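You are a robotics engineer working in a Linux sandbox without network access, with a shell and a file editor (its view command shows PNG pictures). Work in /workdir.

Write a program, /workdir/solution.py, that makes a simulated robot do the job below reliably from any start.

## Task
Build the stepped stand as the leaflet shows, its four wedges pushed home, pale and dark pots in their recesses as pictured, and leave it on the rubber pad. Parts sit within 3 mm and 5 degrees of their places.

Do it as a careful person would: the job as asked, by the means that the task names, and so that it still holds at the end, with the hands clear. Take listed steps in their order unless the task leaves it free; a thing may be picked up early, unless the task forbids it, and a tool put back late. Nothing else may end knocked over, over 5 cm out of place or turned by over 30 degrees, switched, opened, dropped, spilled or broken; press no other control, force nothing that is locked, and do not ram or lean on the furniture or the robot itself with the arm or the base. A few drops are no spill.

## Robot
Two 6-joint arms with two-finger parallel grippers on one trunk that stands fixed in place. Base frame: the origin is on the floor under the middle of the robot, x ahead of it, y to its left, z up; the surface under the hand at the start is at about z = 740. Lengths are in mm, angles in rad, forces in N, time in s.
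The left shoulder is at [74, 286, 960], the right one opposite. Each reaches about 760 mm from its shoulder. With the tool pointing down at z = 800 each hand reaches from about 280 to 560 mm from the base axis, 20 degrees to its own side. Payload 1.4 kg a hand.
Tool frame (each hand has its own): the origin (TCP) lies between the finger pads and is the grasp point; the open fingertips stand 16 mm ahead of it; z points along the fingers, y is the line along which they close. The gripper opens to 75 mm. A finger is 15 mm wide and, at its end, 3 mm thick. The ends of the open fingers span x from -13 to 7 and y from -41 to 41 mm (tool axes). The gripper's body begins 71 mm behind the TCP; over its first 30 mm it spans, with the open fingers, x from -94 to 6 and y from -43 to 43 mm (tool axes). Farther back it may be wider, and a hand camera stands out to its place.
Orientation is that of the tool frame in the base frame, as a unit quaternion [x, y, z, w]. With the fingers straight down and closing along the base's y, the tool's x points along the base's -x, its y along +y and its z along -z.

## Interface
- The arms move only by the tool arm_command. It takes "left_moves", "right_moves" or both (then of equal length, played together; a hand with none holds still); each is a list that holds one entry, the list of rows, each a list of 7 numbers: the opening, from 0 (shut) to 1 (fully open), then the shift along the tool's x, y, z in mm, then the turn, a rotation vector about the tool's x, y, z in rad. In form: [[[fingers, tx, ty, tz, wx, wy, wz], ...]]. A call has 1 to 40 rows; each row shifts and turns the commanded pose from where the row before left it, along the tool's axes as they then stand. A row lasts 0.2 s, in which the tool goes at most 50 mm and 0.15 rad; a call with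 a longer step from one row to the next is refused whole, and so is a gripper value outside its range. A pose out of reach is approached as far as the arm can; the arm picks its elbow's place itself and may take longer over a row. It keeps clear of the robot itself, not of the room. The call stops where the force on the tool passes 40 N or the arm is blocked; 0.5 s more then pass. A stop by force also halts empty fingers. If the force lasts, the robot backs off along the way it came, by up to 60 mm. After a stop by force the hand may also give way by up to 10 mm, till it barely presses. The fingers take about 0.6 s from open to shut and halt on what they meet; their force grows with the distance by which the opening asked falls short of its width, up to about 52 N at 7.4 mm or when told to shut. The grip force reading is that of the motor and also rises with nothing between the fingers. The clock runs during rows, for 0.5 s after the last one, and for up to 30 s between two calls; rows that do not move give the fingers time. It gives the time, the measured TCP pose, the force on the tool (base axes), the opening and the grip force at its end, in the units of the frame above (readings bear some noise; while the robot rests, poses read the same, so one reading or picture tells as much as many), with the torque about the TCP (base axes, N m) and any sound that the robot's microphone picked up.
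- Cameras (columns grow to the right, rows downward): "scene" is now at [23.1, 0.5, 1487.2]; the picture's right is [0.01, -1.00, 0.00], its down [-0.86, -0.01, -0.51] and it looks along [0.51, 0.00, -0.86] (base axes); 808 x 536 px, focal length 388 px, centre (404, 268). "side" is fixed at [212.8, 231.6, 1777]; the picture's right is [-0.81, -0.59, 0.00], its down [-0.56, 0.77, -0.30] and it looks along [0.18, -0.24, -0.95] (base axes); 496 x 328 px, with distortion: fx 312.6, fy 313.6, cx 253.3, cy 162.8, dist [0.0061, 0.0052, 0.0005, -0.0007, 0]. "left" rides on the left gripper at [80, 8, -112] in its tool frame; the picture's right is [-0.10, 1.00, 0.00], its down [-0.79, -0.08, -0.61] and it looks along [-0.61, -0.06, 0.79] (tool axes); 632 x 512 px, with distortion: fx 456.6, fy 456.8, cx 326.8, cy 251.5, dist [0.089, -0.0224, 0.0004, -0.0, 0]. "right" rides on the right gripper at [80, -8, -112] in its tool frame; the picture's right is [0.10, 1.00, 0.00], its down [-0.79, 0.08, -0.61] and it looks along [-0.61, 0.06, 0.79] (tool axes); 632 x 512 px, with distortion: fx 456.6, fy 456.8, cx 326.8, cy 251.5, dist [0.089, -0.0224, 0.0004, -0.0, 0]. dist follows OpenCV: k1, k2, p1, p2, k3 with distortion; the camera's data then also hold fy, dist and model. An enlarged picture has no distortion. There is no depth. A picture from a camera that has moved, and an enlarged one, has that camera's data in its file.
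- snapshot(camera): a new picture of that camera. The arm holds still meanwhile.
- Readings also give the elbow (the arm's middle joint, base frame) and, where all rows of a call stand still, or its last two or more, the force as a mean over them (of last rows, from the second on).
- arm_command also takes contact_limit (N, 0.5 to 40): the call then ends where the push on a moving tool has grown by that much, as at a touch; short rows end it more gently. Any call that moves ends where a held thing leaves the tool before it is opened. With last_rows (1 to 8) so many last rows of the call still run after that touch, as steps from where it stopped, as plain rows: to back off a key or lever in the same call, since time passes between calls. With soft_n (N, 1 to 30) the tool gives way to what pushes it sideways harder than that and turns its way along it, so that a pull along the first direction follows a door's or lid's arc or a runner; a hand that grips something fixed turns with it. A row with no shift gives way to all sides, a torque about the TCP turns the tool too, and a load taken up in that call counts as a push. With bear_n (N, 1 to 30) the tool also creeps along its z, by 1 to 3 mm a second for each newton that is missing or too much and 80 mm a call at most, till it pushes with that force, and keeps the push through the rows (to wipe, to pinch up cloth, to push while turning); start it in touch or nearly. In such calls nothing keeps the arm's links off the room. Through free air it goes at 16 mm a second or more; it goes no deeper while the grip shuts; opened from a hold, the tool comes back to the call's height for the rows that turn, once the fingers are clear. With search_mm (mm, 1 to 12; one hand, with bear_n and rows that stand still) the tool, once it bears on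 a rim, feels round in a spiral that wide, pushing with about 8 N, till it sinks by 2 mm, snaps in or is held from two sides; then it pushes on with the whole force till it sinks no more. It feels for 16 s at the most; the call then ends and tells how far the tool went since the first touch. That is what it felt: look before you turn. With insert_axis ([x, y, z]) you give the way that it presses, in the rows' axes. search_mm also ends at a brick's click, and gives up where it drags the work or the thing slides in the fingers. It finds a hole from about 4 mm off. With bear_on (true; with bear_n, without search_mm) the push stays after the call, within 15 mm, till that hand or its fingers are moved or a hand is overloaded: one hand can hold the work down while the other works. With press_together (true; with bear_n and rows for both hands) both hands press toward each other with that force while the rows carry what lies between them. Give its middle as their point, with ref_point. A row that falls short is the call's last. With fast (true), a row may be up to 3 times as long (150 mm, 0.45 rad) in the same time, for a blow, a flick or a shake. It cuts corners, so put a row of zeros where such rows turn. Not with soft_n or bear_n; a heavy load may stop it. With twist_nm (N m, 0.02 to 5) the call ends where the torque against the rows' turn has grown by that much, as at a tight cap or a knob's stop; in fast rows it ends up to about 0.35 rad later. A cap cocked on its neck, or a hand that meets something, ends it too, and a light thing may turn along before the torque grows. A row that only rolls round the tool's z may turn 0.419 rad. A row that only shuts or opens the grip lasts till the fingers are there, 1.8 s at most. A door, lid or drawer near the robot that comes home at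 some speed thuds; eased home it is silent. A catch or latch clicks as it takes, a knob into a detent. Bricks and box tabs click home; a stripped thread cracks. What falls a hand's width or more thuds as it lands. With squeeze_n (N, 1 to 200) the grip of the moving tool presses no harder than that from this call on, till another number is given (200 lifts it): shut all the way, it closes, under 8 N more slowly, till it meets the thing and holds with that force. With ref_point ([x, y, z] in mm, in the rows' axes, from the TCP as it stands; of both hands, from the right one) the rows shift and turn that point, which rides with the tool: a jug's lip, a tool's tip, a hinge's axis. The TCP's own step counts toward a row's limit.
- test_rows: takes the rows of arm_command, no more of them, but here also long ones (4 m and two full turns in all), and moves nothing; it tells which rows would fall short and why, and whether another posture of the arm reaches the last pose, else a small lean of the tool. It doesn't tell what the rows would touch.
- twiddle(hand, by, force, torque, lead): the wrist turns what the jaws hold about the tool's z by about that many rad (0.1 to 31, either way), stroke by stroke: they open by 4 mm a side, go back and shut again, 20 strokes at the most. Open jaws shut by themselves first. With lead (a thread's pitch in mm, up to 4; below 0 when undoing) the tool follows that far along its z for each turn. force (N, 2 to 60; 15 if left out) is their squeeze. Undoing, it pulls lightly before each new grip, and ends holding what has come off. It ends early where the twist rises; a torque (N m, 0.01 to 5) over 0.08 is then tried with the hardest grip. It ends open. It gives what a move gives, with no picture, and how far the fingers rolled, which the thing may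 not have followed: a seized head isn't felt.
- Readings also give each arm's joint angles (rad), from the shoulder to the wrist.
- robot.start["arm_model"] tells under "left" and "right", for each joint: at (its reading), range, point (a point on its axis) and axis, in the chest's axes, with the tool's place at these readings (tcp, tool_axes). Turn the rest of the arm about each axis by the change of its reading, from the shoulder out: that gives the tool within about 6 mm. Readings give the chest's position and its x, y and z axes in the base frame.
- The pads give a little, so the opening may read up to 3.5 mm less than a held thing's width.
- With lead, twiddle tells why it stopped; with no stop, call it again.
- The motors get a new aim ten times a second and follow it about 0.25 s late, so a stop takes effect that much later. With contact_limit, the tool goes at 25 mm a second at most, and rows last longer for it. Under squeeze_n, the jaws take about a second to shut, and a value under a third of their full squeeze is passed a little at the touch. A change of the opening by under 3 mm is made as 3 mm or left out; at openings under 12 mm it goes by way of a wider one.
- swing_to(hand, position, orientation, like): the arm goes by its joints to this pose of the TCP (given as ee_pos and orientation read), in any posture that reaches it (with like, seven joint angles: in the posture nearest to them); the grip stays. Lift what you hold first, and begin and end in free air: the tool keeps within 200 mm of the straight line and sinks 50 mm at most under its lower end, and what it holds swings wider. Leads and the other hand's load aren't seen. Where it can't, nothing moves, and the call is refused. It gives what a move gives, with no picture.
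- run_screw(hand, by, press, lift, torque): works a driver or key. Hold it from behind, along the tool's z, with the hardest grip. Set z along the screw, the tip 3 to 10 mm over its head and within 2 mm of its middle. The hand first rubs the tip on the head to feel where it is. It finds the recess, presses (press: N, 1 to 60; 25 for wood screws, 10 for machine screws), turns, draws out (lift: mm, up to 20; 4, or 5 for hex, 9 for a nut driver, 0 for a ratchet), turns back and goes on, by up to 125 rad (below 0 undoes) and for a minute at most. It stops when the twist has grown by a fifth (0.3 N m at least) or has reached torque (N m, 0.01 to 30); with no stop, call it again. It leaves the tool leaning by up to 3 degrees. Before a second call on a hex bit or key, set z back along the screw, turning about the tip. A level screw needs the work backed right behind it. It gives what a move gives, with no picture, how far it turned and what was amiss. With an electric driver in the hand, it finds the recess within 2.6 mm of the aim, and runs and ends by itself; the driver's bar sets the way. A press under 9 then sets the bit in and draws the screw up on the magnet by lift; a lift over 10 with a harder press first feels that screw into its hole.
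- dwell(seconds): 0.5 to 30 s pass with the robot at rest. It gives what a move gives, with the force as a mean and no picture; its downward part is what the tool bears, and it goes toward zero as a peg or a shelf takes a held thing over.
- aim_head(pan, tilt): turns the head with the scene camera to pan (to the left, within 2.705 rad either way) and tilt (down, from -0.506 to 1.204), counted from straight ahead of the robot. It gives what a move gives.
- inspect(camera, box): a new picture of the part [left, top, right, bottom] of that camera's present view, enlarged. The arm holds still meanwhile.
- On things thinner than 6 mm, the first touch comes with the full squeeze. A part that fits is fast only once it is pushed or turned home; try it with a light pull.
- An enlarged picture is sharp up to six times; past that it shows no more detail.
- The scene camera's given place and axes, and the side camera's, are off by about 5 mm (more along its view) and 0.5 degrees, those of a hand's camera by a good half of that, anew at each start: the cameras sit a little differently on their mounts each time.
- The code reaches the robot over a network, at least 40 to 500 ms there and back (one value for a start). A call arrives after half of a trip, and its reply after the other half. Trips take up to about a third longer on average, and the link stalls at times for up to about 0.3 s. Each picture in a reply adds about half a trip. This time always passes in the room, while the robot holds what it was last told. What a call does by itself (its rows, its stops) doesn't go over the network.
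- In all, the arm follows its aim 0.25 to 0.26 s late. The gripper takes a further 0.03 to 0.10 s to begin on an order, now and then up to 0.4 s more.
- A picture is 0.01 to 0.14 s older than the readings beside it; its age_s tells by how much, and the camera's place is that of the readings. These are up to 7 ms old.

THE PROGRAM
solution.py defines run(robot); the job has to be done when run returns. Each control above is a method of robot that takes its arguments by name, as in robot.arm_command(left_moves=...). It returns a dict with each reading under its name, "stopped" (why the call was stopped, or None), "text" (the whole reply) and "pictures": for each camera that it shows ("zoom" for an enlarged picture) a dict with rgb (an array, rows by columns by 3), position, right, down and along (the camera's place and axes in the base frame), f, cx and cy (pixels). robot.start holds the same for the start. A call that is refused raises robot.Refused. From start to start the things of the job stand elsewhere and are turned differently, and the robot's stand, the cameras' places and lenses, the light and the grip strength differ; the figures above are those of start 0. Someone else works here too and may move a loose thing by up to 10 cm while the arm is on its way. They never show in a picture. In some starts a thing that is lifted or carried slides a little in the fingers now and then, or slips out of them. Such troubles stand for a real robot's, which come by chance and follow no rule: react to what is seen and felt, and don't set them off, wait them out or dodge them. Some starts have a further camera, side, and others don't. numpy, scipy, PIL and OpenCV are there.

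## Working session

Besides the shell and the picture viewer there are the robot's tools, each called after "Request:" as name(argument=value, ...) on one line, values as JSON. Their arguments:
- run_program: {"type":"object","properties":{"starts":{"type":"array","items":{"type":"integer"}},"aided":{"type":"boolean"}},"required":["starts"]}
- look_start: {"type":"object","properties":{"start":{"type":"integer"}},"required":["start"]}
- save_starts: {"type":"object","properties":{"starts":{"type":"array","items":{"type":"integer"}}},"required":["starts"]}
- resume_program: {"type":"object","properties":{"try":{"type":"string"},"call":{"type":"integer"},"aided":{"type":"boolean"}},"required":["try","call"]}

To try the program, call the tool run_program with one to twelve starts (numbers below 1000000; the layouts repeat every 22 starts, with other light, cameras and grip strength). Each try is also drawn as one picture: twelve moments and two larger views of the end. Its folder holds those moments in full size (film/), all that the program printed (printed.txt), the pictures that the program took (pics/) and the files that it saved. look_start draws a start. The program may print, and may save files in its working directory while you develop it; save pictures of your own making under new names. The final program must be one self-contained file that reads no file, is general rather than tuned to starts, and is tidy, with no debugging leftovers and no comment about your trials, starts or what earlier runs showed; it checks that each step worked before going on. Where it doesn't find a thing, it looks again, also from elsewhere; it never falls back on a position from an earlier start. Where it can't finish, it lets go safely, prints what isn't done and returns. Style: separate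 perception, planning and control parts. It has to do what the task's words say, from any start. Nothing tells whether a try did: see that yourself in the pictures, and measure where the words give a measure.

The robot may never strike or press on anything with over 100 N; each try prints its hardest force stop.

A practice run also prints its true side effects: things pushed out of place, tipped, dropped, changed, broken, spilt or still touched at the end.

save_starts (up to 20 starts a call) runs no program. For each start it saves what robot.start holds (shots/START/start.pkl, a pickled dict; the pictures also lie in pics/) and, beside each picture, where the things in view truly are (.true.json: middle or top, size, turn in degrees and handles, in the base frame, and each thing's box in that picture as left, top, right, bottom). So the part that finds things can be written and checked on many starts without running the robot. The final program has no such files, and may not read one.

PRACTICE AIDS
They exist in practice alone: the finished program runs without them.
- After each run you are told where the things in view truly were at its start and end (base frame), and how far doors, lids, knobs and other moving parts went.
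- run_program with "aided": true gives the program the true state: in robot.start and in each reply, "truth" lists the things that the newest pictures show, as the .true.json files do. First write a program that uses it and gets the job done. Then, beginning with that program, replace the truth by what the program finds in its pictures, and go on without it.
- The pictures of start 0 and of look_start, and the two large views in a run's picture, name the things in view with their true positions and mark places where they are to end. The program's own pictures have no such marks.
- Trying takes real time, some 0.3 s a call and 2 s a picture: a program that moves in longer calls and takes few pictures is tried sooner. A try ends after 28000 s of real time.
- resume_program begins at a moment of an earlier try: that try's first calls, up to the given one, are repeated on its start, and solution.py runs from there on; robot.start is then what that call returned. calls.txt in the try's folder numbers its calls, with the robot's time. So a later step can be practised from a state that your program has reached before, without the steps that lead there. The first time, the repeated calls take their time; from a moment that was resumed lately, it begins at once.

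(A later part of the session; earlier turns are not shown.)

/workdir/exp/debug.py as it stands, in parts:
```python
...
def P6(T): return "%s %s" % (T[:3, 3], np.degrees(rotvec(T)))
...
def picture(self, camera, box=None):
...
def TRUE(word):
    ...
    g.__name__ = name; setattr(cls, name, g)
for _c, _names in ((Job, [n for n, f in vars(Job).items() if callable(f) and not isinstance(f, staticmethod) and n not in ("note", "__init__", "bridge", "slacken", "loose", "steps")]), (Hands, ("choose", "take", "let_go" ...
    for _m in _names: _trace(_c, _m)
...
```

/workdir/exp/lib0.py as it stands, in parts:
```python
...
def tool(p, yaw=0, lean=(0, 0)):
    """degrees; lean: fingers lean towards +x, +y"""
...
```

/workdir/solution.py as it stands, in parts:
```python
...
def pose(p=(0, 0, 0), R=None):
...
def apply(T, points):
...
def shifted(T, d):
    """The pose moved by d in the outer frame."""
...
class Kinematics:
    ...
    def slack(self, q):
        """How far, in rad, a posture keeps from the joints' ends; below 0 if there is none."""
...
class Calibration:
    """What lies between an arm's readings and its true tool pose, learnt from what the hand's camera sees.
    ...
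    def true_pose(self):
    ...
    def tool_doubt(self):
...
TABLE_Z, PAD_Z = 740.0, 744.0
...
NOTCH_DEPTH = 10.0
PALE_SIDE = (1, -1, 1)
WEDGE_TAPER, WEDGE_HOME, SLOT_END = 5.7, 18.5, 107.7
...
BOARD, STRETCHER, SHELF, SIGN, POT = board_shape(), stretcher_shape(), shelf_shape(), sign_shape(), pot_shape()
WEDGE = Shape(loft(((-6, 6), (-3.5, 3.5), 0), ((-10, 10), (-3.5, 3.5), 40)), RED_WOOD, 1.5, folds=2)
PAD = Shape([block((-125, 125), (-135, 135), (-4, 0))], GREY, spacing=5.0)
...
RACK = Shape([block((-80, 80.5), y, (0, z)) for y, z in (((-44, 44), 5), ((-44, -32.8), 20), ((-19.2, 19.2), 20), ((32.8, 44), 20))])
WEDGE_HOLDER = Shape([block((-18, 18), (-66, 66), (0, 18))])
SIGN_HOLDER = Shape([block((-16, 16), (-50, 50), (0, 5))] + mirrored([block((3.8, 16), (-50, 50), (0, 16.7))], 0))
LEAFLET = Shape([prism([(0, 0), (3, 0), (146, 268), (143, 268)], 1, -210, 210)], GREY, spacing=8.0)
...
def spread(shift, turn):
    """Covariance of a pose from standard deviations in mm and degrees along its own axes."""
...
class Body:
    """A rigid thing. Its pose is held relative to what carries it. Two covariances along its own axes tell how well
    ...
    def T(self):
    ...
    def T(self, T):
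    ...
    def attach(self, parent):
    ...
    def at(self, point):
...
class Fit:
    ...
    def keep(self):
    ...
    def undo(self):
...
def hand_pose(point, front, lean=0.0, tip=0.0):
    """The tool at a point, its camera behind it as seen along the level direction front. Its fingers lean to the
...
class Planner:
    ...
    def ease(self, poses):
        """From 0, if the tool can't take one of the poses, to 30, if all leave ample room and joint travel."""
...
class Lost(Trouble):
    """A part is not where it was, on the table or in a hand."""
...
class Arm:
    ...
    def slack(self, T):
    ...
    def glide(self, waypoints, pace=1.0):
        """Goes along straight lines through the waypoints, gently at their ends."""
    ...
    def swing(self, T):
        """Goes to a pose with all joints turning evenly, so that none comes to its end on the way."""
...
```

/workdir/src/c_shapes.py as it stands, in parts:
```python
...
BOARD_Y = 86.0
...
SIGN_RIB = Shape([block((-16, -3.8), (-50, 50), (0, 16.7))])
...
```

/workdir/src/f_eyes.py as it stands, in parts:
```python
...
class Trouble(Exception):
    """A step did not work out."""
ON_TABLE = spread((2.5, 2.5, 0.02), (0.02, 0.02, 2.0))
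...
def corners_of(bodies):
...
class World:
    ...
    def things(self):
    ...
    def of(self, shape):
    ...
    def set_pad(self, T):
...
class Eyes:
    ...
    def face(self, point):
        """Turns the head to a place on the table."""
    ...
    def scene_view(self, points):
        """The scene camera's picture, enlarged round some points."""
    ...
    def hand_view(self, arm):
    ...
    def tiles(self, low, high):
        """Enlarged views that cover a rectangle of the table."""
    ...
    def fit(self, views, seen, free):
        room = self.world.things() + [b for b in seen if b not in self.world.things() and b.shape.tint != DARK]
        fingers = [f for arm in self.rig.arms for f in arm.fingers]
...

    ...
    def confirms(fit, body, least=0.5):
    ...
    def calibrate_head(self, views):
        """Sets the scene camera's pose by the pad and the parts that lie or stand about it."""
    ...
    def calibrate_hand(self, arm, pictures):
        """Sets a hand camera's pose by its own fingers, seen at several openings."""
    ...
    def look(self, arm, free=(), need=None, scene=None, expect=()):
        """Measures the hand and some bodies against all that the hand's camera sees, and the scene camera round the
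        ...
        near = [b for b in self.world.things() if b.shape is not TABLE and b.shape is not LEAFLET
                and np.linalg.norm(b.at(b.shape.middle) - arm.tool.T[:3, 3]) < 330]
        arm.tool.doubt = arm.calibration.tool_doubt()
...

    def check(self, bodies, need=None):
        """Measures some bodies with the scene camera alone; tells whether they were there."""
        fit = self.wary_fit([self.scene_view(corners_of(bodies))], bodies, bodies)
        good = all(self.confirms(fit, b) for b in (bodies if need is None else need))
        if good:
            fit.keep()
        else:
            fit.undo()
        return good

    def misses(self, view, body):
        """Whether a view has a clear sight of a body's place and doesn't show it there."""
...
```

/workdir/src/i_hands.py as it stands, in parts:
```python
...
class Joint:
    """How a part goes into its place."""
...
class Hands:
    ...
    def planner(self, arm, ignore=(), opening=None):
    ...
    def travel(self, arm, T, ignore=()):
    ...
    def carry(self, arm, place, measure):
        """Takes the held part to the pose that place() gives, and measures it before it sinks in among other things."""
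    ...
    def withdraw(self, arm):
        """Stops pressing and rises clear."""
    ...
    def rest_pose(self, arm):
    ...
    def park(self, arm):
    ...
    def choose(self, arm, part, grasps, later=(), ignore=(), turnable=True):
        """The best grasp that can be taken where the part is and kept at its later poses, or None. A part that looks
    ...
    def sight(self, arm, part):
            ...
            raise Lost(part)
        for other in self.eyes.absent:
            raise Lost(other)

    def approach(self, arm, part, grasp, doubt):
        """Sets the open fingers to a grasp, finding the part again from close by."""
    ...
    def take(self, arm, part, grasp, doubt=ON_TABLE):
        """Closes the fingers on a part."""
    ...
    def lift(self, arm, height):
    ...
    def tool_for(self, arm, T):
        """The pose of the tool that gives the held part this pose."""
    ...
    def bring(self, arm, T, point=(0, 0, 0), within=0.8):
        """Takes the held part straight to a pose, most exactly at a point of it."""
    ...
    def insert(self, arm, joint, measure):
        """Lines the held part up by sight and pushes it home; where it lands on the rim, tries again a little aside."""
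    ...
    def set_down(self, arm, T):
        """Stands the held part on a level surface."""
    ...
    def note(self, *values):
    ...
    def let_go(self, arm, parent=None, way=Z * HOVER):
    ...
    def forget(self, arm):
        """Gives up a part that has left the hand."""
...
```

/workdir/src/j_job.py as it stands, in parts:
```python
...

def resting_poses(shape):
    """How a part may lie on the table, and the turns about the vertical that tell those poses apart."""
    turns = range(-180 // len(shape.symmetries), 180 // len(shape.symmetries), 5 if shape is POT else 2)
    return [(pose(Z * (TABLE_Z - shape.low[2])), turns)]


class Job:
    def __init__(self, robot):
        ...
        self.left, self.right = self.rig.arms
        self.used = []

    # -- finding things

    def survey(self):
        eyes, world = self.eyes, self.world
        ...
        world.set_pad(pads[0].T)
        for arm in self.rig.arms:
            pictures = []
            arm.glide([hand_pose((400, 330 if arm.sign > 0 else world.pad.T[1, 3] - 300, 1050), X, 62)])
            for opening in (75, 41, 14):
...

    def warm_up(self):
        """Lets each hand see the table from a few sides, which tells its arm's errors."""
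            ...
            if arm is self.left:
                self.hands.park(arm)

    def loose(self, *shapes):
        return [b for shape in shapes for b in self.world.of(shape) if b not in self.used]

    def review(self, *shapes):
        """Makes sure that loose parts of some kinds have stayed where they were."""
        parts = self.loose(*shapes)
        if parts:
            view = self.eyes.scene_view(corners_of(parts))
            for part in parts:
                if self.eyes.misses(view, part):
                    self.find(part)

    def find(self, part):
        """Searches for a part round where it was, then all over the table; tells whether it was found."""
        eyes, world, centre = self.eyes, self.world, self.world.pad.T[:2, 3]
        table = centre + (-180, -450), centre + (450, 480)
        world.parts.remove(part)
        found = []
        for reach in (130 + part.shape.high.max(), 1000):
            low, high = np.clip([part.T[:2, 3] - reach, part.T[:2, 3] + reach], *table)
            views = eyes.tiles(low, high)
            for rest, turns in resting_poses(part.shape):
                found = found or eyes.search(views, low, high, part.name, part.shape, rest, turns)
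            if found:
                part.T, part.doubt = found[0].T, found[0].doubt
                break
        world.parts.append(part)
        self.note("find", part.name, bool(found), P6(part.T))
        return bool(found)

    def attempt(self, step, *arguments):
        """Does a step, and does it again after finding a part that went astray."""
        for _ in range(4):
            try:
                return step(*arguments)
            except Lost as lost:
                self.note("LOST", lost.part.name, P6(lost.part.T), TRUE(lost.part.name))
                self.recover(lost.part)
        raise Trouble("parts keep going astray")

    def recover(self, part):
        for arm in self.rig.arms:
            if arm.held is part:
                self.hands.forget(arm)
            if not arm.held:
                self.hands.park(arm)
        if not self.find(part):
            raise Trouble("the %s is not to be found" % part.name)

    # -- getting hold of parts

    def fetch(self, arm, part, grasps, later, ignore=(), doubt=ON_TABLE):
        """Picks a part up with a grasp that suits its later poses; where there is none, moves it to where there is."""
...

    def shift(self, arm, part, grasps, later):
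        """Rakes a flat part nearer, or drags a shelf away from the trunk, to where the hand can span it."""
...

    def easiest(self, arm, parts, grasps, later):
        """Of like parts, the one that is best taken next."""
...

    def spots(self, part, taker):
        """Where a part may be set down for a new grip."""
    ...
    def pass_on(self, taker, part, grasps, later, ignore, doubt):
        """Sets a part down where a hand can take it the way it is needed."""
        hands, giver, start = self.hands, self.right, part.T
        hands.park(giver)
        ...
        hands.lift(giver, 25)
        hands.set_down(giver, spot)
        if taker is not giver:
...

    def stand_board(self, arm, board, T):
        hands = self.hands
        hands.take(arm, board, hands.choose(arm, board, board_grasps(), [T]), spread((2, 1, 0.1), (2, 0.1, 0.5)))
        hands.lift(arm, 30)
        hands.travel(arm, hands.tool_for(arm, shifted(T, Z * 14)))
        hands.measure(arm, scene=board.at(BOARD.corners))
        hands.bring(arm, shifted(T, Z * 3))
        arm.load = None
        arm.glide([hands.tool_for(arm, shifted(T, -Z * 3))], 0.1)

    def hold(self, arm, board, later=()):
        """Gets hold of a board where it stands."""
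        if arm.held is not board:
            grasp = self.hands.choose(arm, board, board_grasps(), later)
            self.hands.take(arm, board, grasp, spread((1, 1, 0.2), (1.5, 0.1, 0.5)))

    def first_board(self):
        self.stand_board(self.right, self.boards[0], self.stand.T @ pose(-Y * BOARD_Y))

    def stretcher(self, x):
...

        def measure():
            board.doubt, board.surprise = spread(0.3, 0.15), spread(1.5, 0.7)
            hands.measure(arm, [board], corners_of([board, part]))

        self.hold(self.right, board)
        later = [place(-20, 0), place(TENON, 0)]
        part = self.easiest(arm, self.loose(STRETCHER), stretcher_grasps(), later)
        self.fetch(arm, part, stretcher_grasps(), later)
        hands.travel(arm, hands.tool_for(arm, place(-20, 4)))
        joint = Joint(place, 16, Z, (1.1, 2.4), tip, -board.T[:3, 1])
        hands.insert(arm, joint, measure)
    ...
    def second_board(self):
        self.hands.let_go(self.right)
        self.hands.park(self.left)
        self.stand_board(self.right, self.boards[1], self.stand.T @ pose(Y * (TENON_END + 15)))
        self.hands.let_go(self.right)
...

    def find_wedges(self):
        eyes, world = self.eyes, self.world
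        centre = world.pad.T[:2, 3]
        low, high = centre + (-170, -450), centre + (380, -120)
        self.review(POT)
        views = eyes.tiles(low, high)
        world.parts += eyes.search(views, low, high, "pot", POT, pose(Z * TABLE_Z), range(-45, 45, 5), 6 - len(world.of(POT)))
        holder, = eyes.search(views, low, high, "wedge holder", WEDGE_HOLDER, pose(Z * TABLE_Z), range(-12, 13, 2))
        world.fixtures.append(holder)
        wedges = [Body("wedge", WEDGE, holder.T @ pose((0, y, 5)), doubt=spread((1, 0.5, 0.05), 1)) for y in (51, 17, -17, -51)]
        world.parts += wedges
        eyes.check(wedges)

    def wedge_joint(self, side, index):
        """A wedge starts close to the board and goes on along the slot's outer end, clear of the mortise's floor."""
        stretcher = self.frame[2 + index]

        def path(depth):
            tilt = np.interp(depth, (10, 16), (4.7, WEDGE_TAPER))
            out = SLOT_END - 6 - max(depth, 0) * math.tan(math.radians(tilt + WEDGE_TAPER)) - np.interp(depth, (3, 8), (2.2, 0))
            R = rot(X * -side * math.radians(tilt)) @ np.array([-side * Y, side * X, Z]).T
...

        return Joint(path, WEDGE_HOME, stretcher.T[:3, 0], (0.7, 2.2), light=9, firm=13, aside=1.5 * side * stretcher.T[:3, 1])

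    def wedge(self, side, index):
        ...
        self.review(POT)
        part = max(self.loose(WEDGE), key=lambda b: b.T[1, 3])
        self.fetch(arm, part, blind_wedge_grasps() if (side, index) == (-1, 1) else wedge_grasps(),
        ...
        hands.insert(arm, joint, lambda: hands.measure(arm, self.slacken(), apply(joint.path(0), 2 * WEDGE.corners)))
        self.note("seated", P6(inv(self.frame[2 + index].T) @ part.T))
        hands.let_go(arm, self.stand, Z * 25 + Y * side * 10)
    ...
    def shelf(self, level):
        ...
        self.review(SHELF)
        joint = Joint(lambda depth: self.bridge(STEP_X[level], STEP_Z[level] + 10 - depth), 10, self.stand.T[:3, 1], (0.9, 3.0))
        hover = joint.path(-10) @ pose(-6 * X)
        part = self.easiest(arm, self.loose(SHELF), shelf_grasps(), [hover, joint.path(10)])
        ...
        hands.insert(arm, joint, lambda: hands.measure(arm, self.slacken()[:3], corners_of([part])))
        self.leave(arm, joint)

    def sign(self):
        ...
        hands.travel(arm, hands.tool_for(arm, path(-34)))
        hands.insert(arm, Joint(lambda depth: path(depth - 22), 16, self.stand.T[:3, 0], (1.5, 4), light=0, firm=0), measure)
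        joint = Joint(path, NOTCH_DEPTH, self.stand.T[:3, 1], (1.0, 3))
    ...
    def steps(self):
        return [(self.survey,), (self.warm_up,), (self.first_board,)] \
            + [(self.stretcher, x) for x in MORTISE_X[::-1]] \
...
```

```bash
cd /workdir && python3 - <<'E'
def sub(f,a,b,n=1):
    s=open(f).read(); assert s.count(a)>=1,(f,a); open(f,'w').write(s.replace(a,b) if n==0 else s.replace(a,b,n))
def between(f,a,b,new):
    s=open(f).read(); i=s.index(a); j=s.index(b,i); open(f,'w').write(s[:i]+new+s[j:])
f='src/i_hands.py'
sub(f,'''        for other in self.eyes.absent:
            raise Lost(other)
''','''        for other in self.eyes.absent:
            if self.eyes.misses(self.eyes.scene_view(corners_of([other])), other):
                raise Lost(other)
''')
f='src/j_job.py'
between(f,"def resting_poses(shape):","class Job:",'''def resting_poses(shape):
    """How a part may lie on the table, and the turns about the vertical that tell those poses apart."""
    turns = range(-180 // len(shape.symmetries), 180 // len(shape.symmetries), 5 if shape is POT else 2)
    return [(pose(Z * (TABLE_Z - shape.low[2])), turns)]


''')
between(f,"    def survey(self):","    def warm_up(self):",'''    def outlooks(self, low, high):
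        """Views of a rectangle of the table: the scene camera's, then, while a free hand goes from place to place over
        it, that hand's and the scene camera's again."""
        hands, eyes = self.hands, self.eyes
        yield eyes.tiles(low, high)
        for y, x in itertools.product(*(np.linspace(a, b, 2 * math.ceil((b - a) / 330) + 1)[1::2]
                                        for a, b in zip(low[::-1], high[::-1]))):
            arm = self.left if y > 0 else self.right
            poses = [hand_pose((np.clip(x - back, 240, 440), y, 1010), X, lean) for back, lean in ((60, -15), (140, 0), (220, 10))]
            poses = [T for T in poses if not arm.held and hands.planner(arm).ease([T])]
            if poses:
                hands.travel(arm, poses[0])
                eyes.look(arm)
                yield [eyes.hand_view(arm)]
                yield eyes.tiles(low, high)

    def seek(self, low, high, search):
        """Searches a rectangle from more and more places until the search, given the views, tells of success."""
        found = any(search(views) for views in self.outlooks(low, high))
        self.make_way()
        return found

    def make_way(self):
        for arm in self.rig.arms:
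            if not arm.held:
                self.hands.park(arm)

    def around(self, low, high):
        """A rectangle given from the pad's middle."""
        return self.world.pad.T[:2, 3] + low, self.world.pad.T[:2, 3] + high

    def start_up(self):
        """Takes the arms out of sight, finds the pad and sets up the hands' cameras."""
        eyes, world = self.eyes, self.world
        for arm, y in ((self.left, 400), (self.right, -360)):
            above = [shifted(arm.tool.T, Z * up) for up in (50, 25, 0)]
            arm.glide([next((T for T in above if arm.slack(T) > 0.06), above[-1])])
            arm.swing(hand_pose((300, y, 1015), X, 15))
        for y in (-50, 60, -160):
            eyes.face((380, y))
            pads = eyes.search([eyes.wide], (150, -350), (650, 250), "pad", PAD, pose(Z * PAD_Z), range(-20, 21), least=0.5)
            if pads:
                break
        else:
            raise Trouble("the pad is not to be seen")
        world.set_pad(pads[0].T)
        for arm in self.rig.arms:
            pictures = []
            arm.glide([hand_pose((400, 330 if arm.sign > 0 else world.pad.T[1, 3] - 300, 1050), X, 62)])
            for opening in (75, 41, 14):
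                arm.set_fingers(opening)
                pictures.append((self.rig.picture(arm.side), arm.opening))
            eyes.calibrate_hand(arm, pictures)
            arm.glide([self.hands.rest_pose(arm)])
        eyes.face(world.pad.T[:2, 3])
        eyes.calibrate_head([eyes.wide, eyes.scene_view(corners_of([world.pad]))])

    def survey(self):
        """Finds the kit on the table."""
        eyes, world = self.eyes, self.world
        low, high = self.around((-170, -450), (340, 450))
        near = range(-12, 13, 2)
        kit = (("board", BOARD, 2, pose(Z * 745), near, 0.4), ("shelf", SHELF, 3, *resting_poses(SHELF)[0], 0.65),
               ("stretcher", STRETCHER, 2, *resting_poses(STRETCHER)[0], 0.65), ("pot", POT, 6, *resting_poses(POT)[0], 0.65))

        def search(views):
            first = not world.parts
            for name, shape, count, rest, turns, least in kit:
                world.parts += eyes.search(views, low, high, name, shape, rest, turns, count - len(world.of(shape)), least=least)
            if first:
                eyes.calibrate_head(views)
            if len(world.of(BOARD)) == 2 and not world.of(RACK):
                self.boards = sorted(world.of(BOARD), key=lambda b: -b.T[1, 3])
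                rack = Body("rack", RACK, shifted(between(*(b.T for b in self.boards), 0.5), -5 * Z), doubt=ON_TABLE)
                world.fixtures.append(rack)
                eyes.fit(views, [rack, *self.boards], [rack, *self.boards]).keep()
            if not world.of(SIGN):
                self.find_sign(views)
            if not world.of(LEAFLET):
                world.fixtures += eyes.search(views, *self.around((150, -300), (400, 300)), "leaflet", LEAFLET,
                                              pose(Z * TABLE_Z), range(-20, 21), least=0.4)
            return world.of(SIGN) and all(len(world.of(shape)) == count for _, shape, count, *_ in kit)

        if not self.seek(low, high, search):
            raise Trouble("not all of the kit is to be seen")
        self.stand = Body("stand", None, world.pad.T @ pose((-10, -14, 0)))

    def find_sign(self, views):
        """The sign is as green as the table; its holder's front rib shows where it stands."""
        for rib in self.eyes.search(views, *self.around((130, -250), (340, 250)), "rib", SIGN_RIB, pose(Z * TABLE_Z),
                                    range(-20, 21, 2), 3, least=0.4):
            holder = Body("sign holder", SIGN_HOLDER, rib.T, doubt=ON_TABLE)
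            sign = Body("sign", SIGN, pose(Z * 5), holder, spread((0.4, 6, 0.05), (0.05, 1, 0.3)))
            fit = self.eyes.fit(views, [holder, sign], [holder, sign])
            if self.eyes.confirms(fit, sign, 0.65):
                fit.keep()
                sign.attach(None)
                self.world.fixtures.append(holder)
                self.world.parts.append(sign)
                return

''')
between(f,"    def find(self, part):","    # -- getting hold of parts",'''    def find(self, part):
        """Searches for a part where it was, round there, then all over the table; tells whether it was found."""
        eyes, world = self.eyes, self.world
        part.doubt, part.surprise = ON_TABLE, spread((4, 12, 0.1), (0.1, 0.1, 4))
        if eyes.check([part], least=0.65):
            return True

        def search(views):
            for rest, turns in resting_poses(part.shape):
                for body in eyes.search(views, low, high, part.name, part.shape, rest, turns):
                    part.T, part.doubt = body.T, body.doubt
                    return True

        world.parts.remove(part)
        table, reach = self.around((-180, -450), (450, 480)), 130 + part.shape.high.max()
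        low, high = np.clip([part.T[:2, 3] - reach, part.T[:2, 3] + reach], *table)
        found = self.seek(low, high, search)
        if not found:
            low, high = table
            found = self.seek(low, high, search)
        world.parts.append(part)
        self.note("find", part.name, found, P6(part.T))
        return found

    def attempt(self, step, *arguments):
        """Does a step; after a mishap, finds what went astray or backs off, and does it again."""
        mishap = None
        for _ in range(5):
            try:
                if mishap:
                    self.recover(mishap)
                return step(*arguments)
            except Trouble as trouble:
                self.note("TROUBLE", trouble, *([P6(trouble.part.T), TRUE(trouble.part.name)] if isinstance(trouble, Lost) else []))
                mishap = trouble
        raise mishap

    def recover(self, mishap):
        part = mishap.part if isinstance(mishap, Lost) else None
        for arm in self.rig.arms:
            if part and arm.held is part:
                self.hands.forget(arm)
            elif self.world.pad and not (arm.held and arm.held.shape is BOARD):
                self.hands.withdraw(arm)
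        if self.world.pad:
            self.make_way()
        if part and not self.find(part):
            raise Lost(part)
        if self.frame and self.frame[0].parent is self.stand:
            self.watch(2.0)

''')
sub(f,'''        self.used = []
''','''        self.used, self.boards, self.frame, self.pale, self.stand = [], [], [], [], None
''')
between(f,"    def fetch(self","    def shift(self",'''    def fetch(self, arm, parts, grasps, later, ignore=(), doubt=ON_TABLE):
        """Picks up one of some like parts with a grasp that suits its later poses; where there is no such grasp, first
        moves the part to where there is."""
        hands = self.hands
        if arm.held:
            return arm.held
        part = self.right.held if self.right.held in parts else self.easiest(arm, parts, grasps, later, ignore)
        for _ in range(3):
            grasp = not part.parent and hands.choose(arm, part, grasps, later, ignore)
            if grasp:
                hands.take(arm, part, grasp, doubt)
                hands.lift(arm, 25)
                return part
            if part.shape in (STRETCHER, SHELF):
                self.shift(arm, part, grasps, later)
            else:
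                self.pass_on(arm, part, grasps, later, ignore, doubt)
        raise Trouble("the %s can't be taken" % part.name)

''')
between(f,"    def easiest(self","    def spots(self",'''    def easiest(self, arm, parts, grasps, later, ignore):
        """Of like parts, the one that is best taken next."""
        def rank(part):
            grasp = self.hands.choose(arm, part, grasps, later, ignore)
            if grasp:
                return grasp.merit
            return -60 if self.hands.choose(arm, part, grasps, (), ignore) else -100 - part.T[0, 3]

        return max(parts, key=rank) if len(parts) > 1 else parts[0]

''')
between(f,"        hands, giver, start = self.hands, self.right, part.T","        hands.set_down(giver, spot)",'''        hands, giver, start = self.hands, self.right, part.local
        self.make_way()
        for spot in self.spots(part, taker):
            holder, part.parent, part.local = part.parent, None, spot
            second = hands.choose(taker, part, grasps, later, ignore)
            part.parent, part.local = holder, start
            if second and giver.held:
                first = hands.planner(giver, ignore).ease([hands.tool_for(giver, shifted(spot, 2 * Z))])
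            else:
                first = second and hands.choose(giver, part, wedge_grasps() if part.shape is WEDGE else grasps,
                                                [shifted(spot, 2 * Z)], ignore)
            if first:
                break
        else:
            raise Trouble("the %s can't be brought to its place" % part.name)
        if not giver.held:
            hands.take(giver, part, first, doubt)
            hands.lift(giver, 25)
''')
between(f,"    def stand_board(self","    def first_board(self",'''    def stand_board(self, arm, board, T):
        hands = self.hands
        if arm.held is not board:
            self.hold(arm, board, [T], spread((2, 1, 0.1), (2, 0.1, 0.5)))
            hands.lift(arm, 30)
        hands.carry(arm, lambda: shifted(T, Z * 14), lambda: hands.measure(arm, scene=board.at(BOARD.corners)))
        hands.bring(arm, shifted(T, Z * 3))
        arm.load = None
        arm.glide([hands.tool_for(arm, shifted(T, -Z * 3))], 0.1)

    def hold(self, arm, board, later=(), doubt=spread((1, 1, 0.2), (1.5, 0.1, 0.5))):
        """Gets hold of a board where it stands."""
        if arm.held is not board:
            grasp = self.hands.choose(arm, board, board_grasps(), later)
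            if not grasp:
                raise Trouble("a board can't be taken")
            self.hands.take(arm, board, grasp, doubt)

''')
sub(f,'''        part = self.easiest(arm, self.loose(STRETCHER), stretcher_grasps(), later)
        self.fetch(arm, part, stretcher_grasps(), later)
        hands.travel(arm, hands.tool_for(arm, place(-20, 4)))
''','''        self.review(STRETCHER)
        part = self.fetch(arm, self.loose(STRETCHER), stretcher_grasps(), later)
        hands.carry(arm, lambda: place(-20, 4), measure)
''')
sub(f,'''        return [b for shape in shapes for b in self.world.of(shape) if b not in self.used]
''','''        return [b for shape in shapes for b in self.world.of(shape) if b not in self.used]
''')
sub(f,'''        parts = self.loose(*shapes)
        if parts:
''','''        parts = [b for b in self.loose(*shapes) if not b.parent]
        if parts:
''')
sub(f,'''                if self.eyes.misses(view, part):
                    self.find(part)
''','''                if self.eyes.misses(view, part):
                    raise Lost(part)
''')
sub(f,'''        self.hands.let_go(self.right)
        self.hands.park(self.left)
        self.stand_board''','''        if self.right.held is self.boards[0]:
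            self.hands.let_go(self.right)
        self.hands.park(self.left)
        self.stand_board''')
between(f,"    def find_wedges(self):","    def wedge_joint(self",'''    def find_wedges(self):
        eyes, world = self.eyes, self.world
        low, high = self.around((-170, -450), (380, -120))
        self.review(POT)

        def search(views):
            for holder in eyes.search(views, low, high, "wedge holder", WEDGE_HOLDER, pose(Z * TABLE_Z), range(-12, 13, 2)):
                wedges = [Body("wedge", WEDGE, holder.T @ pose((0, y, 5)), doubt=spread((1, 0.5, 0.05), 1))
                          for y in (51, 17, -17, -51)]
                fit = eyes.fit(views, [holder, *wedges], wedges)
                if sum(eyes.confirms(fit, wedge) for wedge in wedges) >= 2:
                    fit.keep()
                    world.fixtures.append(holder)
                    world.parts += wedges
                    return True

        if not self.seek(low, high, search):
            raise Trouble("the wedges are not to be seen")

''')
sub(f,"tilt = np.interp(depth, (10, 16), (4.7, WEDGE_TAPER))","tilt = np.interp(depth, (3, 8, 13, 17), (4.7, 4.0, 4.0, WEDGE_TAPER))")
sub(f,"light=9, firm=13, aside=1.5 * side * stretcher.T[:3, 1])","light=9, firm=13,\n                     aside=side * stretcher.T[:3, 1], enough=1.5)")
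between(f,"        part = max(self.loose(WEDGE)","        self.note(\"seated\"",'''
        def hover():
            return shifted(joint.path(-14), 5 * joint.aside)

        def measure():
            hands.measure(arm, self.slacken(), apply(joint.path(0), 2 * WEDGE.corners))

        part = self.fetch(arm, [max(self.loose(WEDGE), key=lambda b: b.T[1, 3])],
                          blind_wedge_grasps() if (side, index) == (-1, 1) else wedge_grasps(),
                          [hover(), joint.path(WEDGE_HOME)], self.world.of(WEDGE_HOLDER) + [self.frame[2 + index]],
                          spread((1, 1, 0.1), 1.5))
        hands.carry(arm, hover, measure)
        hands.insert(arm, joint, measure)
''')
between(f,"        hover = joint.path(-10) @ pose(-6 * X)","        self.leave(arm, joint)",'''
        def hover():
            return joint.path(-10) @ pose(-6 * X)

        def measure():
            hands.measure(arm, self.slacken()[:3], corners_of([arm.held]))

        self.fetch(arm, self.loose(SHELF), shelf_grasps(), [hover(), joint.path(10)])
        hands.carry(arm, hover, measure)
        hands.insert(arm, joint, measure)
''')
sub(f,"10, self.stand.T[:3, 1], (0.9, 3.0))","10, self.stand.T[:3, 1], (0.9, 3.0),\n                      enough=1.2)")
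between(f,"        for arm in self.rig.arms:\n            hands.park(arm)\n        later = [path(-34)","        hands.insert(arm, Joint(lambda depth: path(depth - 22)",'''        self.make_way()
        later = [path(-34), path(NOTCH_DEPTH)]
        if part.parent:
            arm = self.left if self.left.held else self.right
        else:
            arm = self.left if hands.choose(self.left, part, sign_grasps(1), later) else self.right
        self.fetch(arm, [part], sign_grasps(arm.sign), later, doubt=spread((1, 3, 0.1), (0.1, 2, 0.5)))
        hands.carry(arm, lambda: path(-34), measure)
''')
between(f,"        hands.park(arm)\n        self.review(POT)\n        part = self.easiest","        self.leave(arm, joint)",'''
        def measure():
            hands.measure(arm, self.slacken()[:1])

        self.make_way()
        self.review(POT)
        self.fetch(arm, [b for b in self.loose(POT) if (b in self.pale) == (PALE_SIDE[level] == side)], pot_grasps(), later)
        hands.carry(arm, lambda: joint.path(-12) @ pose(-4 * X), measure)
        hands.insert(arm, joint, measure)
''')
sub(f,"return [(self.survey,), (self.warm_up,), (self.first_board,)]","return [(self.start_up,), (self.survey,), (self.warm_up,), (self.first_board,)]")
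f='src/f_eyes.py'
sub(f,'''    def check(self, bodies, need=None):''','''    def check(self, bodies, least=0.5):''')
sub(f,"good = all(self.confirms(fit, b) for b in (bodies if need is None else need))\n        if good:\n            fit.keep()\n        else:\n            fit.undo()\n        return good\n\n    def misses","good = all(self.confirms(fit, b, least) for b in bodies)\n        if good:\n            fit.keep()\n        else:\n            fit.undo()\n        return good\n\n    def misses")
sub('src/f_eyes.py','''        room = self.world.things() + [b for b in seen''','''        room = self.world.things() + [b for b in seen''')
E
cat >> exp/debug.py <<'E'
_looks = []
_learn = Calibration.learn
def learn(self, seen, doubt):
    _looks.append(dict(n=_n["call"], side="left" if self.kin.base[1] > 0 else "right", q=self.q, read=self.read, seen=seen, doubt=doubt, prior=self.true_pose(), before=self.tool_doubt(), play=self.play,
                       F=[a.force for a in _n["job"].rig.arms if a.calibration is self][0], held=[a.held and a.held.name for a in _n["job"].rig.arms if a.calibration is self][0]))
    pickle.dump(_looks, open("looks.pkl", "wb"))
    return _learn(self, seen, doubt)
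Calibration.learn = learn
E
sed -i 's/"bridge", "slacken", "loose", "steps")/"bridge", "slacken", "loose", "steps", "around", "room_at", "tenon_ends", "make_way")/' exp/debug.py
cat tools/dry.py; tools/build.sh dev && python3 -m pyflakes solution.py 2>&1 | head
```

```text
"""Plans the whole job on a layout without physics or pictures."""
from fake import *
import traceback
TRUE=lambda w:""
LOGS=[]
def play(self,poses,**k):
    if any(self.posture(T) is None for T in poses): raise Trouble('a place is out of reach')
    sl=min(self.slack(T) for T in poses)
    if sl<0.02: LOGS.append('slack %.2f %s'%(sl,self.side))
    put(self,poses[-1]); self.opening=self.opening if self.held else self.order; self.refresh()
Arm.play=play
def set_fingers(self,w):
    self.order=w; self.opening=w if w else self._w; self.refresh()
Arm.set_fingers=set_fingers
_take=Hands.take
def take(self,arm,part,g,*a): arm._w=g.width; LOGS.append('%s%s%.0f/%.0f'%(arm.side[0],part.name[:2],np.degrees(np.arccos(-g.T[2,2])),g.merit)); _take(self,arm,part,g,*a)
Hands.take=take
_rake=Hands.slide
def rake(self,arm,part,g,T,pinch): LOGS.append('R%s%.0f/%.0f'%('IM' if pinch else 'AKE',np.linalg.norm(T[:3,3]-part.T[:3,3]),np.degrees(np.arccos(-g.T[2,2])))); _rake(self,arm,part,g,T,pinch)
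Hands.slide=rake
Hands.insert=lambda self,arm,j,m:(self.bring(arm,j.path(-5)),self.bring(arm,j.path(j.home)))
Eyes.look=Eyes.check=lambda *a,**k:True
Job.review=Job.watch=Job.find_wedges=Job.survey=lambda *a:None
def dry(st,seed=None):
    job=fake(st); w=job.world; rng=np.random.default_rng(seed or 0); LOGS.clear()
    for a in job.rig.arms: a.order=a.opening
    job.boards=sorted(w.of(BOARD),key=lambda b:-b.T[1,3]); job.stand=Body('stand',None,w.pad.T@pose((-10,-14,0)))
    pots=[]
    for b in w.of(LEAFLET): b.T=pose((max(b.T[0,3],max(s.T[0,3] for s in w.of(STRETCHER) )+45),*b.T[1:3,3]))
    for b in w.of(POT):
        w.parts.remove(b)
        if seed is None and all(np.linalg.norm(b.T[:3,3]-o.T[:3,3])>65 for o in pots): pots.append(b)
    while len(pots)<6:
        T=w.pad.T@pose((rng.uniform(-134,325),rng.uniform(-414,-156),-4),rot(Z*rng.uniform(-.8,.8)))
        if np.linalg.norm(T[:2,3]-(74,-286))<655 and all(np.linalg.norm(T[:3,3]-o.T[:3,3])>75 for o in pots) and Obstacles([b for b in w.things()+w.fences if b.shape is not TABLE]).clearance([(POT,T,0)],9)>(3 if T[1,3]-w.pad.T[1,3]<-390 else 8): pots.append(Body('pot',POT,T))
    w.parts+=pots; job.pale=[pots[i] for i in rng.permutation(6)[:3]]; job.sort_pots=lambda:None
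    t=time.time()
    try: job.run(); res='ok'
    except Exception as e: res='FAIL step %d %s %r'%(job.done,traceback.extract_tb(e.__traceback__)[-1].name,e)
    print(st,seed,np.round(w.pad.T[:2,3]),'%.0fs'%(time.time()-t),res,' '.join(LOGS) if '-v' in sys.argv or res!='ok' else ' '.join(l for l in LOGS if l[0] in 'Rs' or l[1:3]=='po'),flush=True)
    return job
if __name__=='__main__':
    for a in sys.argv[1:]:
        if a!='-v': dry(*map(int,a.split(':')))
python3.13: No module named pyflakes
```

```bash
cd /workdir && python3 - <<'E'
def sub(f,a,b,n=1):
    s=open(f).read(); assert s.count(a)>=1,(f,a); open(f,'w').write(s.replace(a,b) if n==0 else s.replace(a,b,n))
f='src/j_job.py'
sub(f,"[max(self.loose(WEDGE), key=lambda b: b.T[1, 3])]","[max(self.loose(WEDGE), key=lambda b: (bool(b.parent), b.T[1, 3]))]")
sub(f,'''                eyes.look(arm)
                yield [eyes.hand_view(arm)]
                yield eyes.tiles(low, high)
''','''                yield eyes.tiles(low, high)
                if eyes.look(arm):
                    yield [eyes.hand_view(arm)]
''')
sub(f,"it, that hand's and the scene camera's again.","it, the scene camera's again and that hand's.")
sub('src/f_eyes.py',"arm.tool.T[:3, 3]) < 330]","arm.tool.at(50 * Z)) < 310]")
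f='tools/dry.py'
sub(f,"Job.review=Job.watch=Job.find_wedges=Job.survey=lambda *a:None","""Job.review=Job.watch=Job.find_wedges=Job.survey=Job.start_up=Job.measure_tenons=lambda *a:None
Job.note=lambda self,*a:a[0]=='TROUBLE' and LOGS.append('TROUBLE %s'%a[1])
def thread_on(self):
    self.hold(self.right,self.boards[0]); self.hold(self.left,self.boards[1],[self.stand.T@pose(Y*BOARD_Y)])
    self.hands.bring(self.left,self.stand.T@pose(Y*BOARD_Y))
Job.thread_on=thread_on""")
sub(f,"l[0] in 'Rs'","l[0] in 'RsT'")
E
cd tools && (timeout 500 python3 dry.py 0 3 2>&1 | tail -5 | cut -c1-400) ; cd ..; tools/build.sh dev
```

```text
0 None [415.   0.] 14s FAIL step 10 wedge NameError("name 'TRUE' is not defined") rbo35/-1 lst30/-0 RAKE62/35 lst35/-1 rbo35/-1 rbo35/-1 lbo35/-1 rwe38/-1
3 None [ 315. -100.] 8s FAIL step 10 wedge NameError("name 'TRUE' is not defined") rbo30/-2 lst30/-0 lst45/-2 rbo30/-2 rbo35/-1 lbo35/-1 rwe38/-1
```

```bash
cd /workdir/tools && sed -i 's/^TRUE=lambda w:""/import builtins; builtins.TRUE=lambda w:""/' dry.py && (timeout 500 python3 dry.py 0 3 2>&1 | tail -5 | cut -c1-400)
```

```text
0 None [415.   0.] 55s ok RAKE62/35 rpo25/-0 rpo25/-0 rpo25/-0 rpo25/-0 rpo30/-1 rpo30/-1
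3 None [ 315. -100.] 37s ok RIM32/5 rpo25/-0 rpo25/-0 rpo25/-0 rpo35/-2 rpo40/-13 rpo60/-5
```

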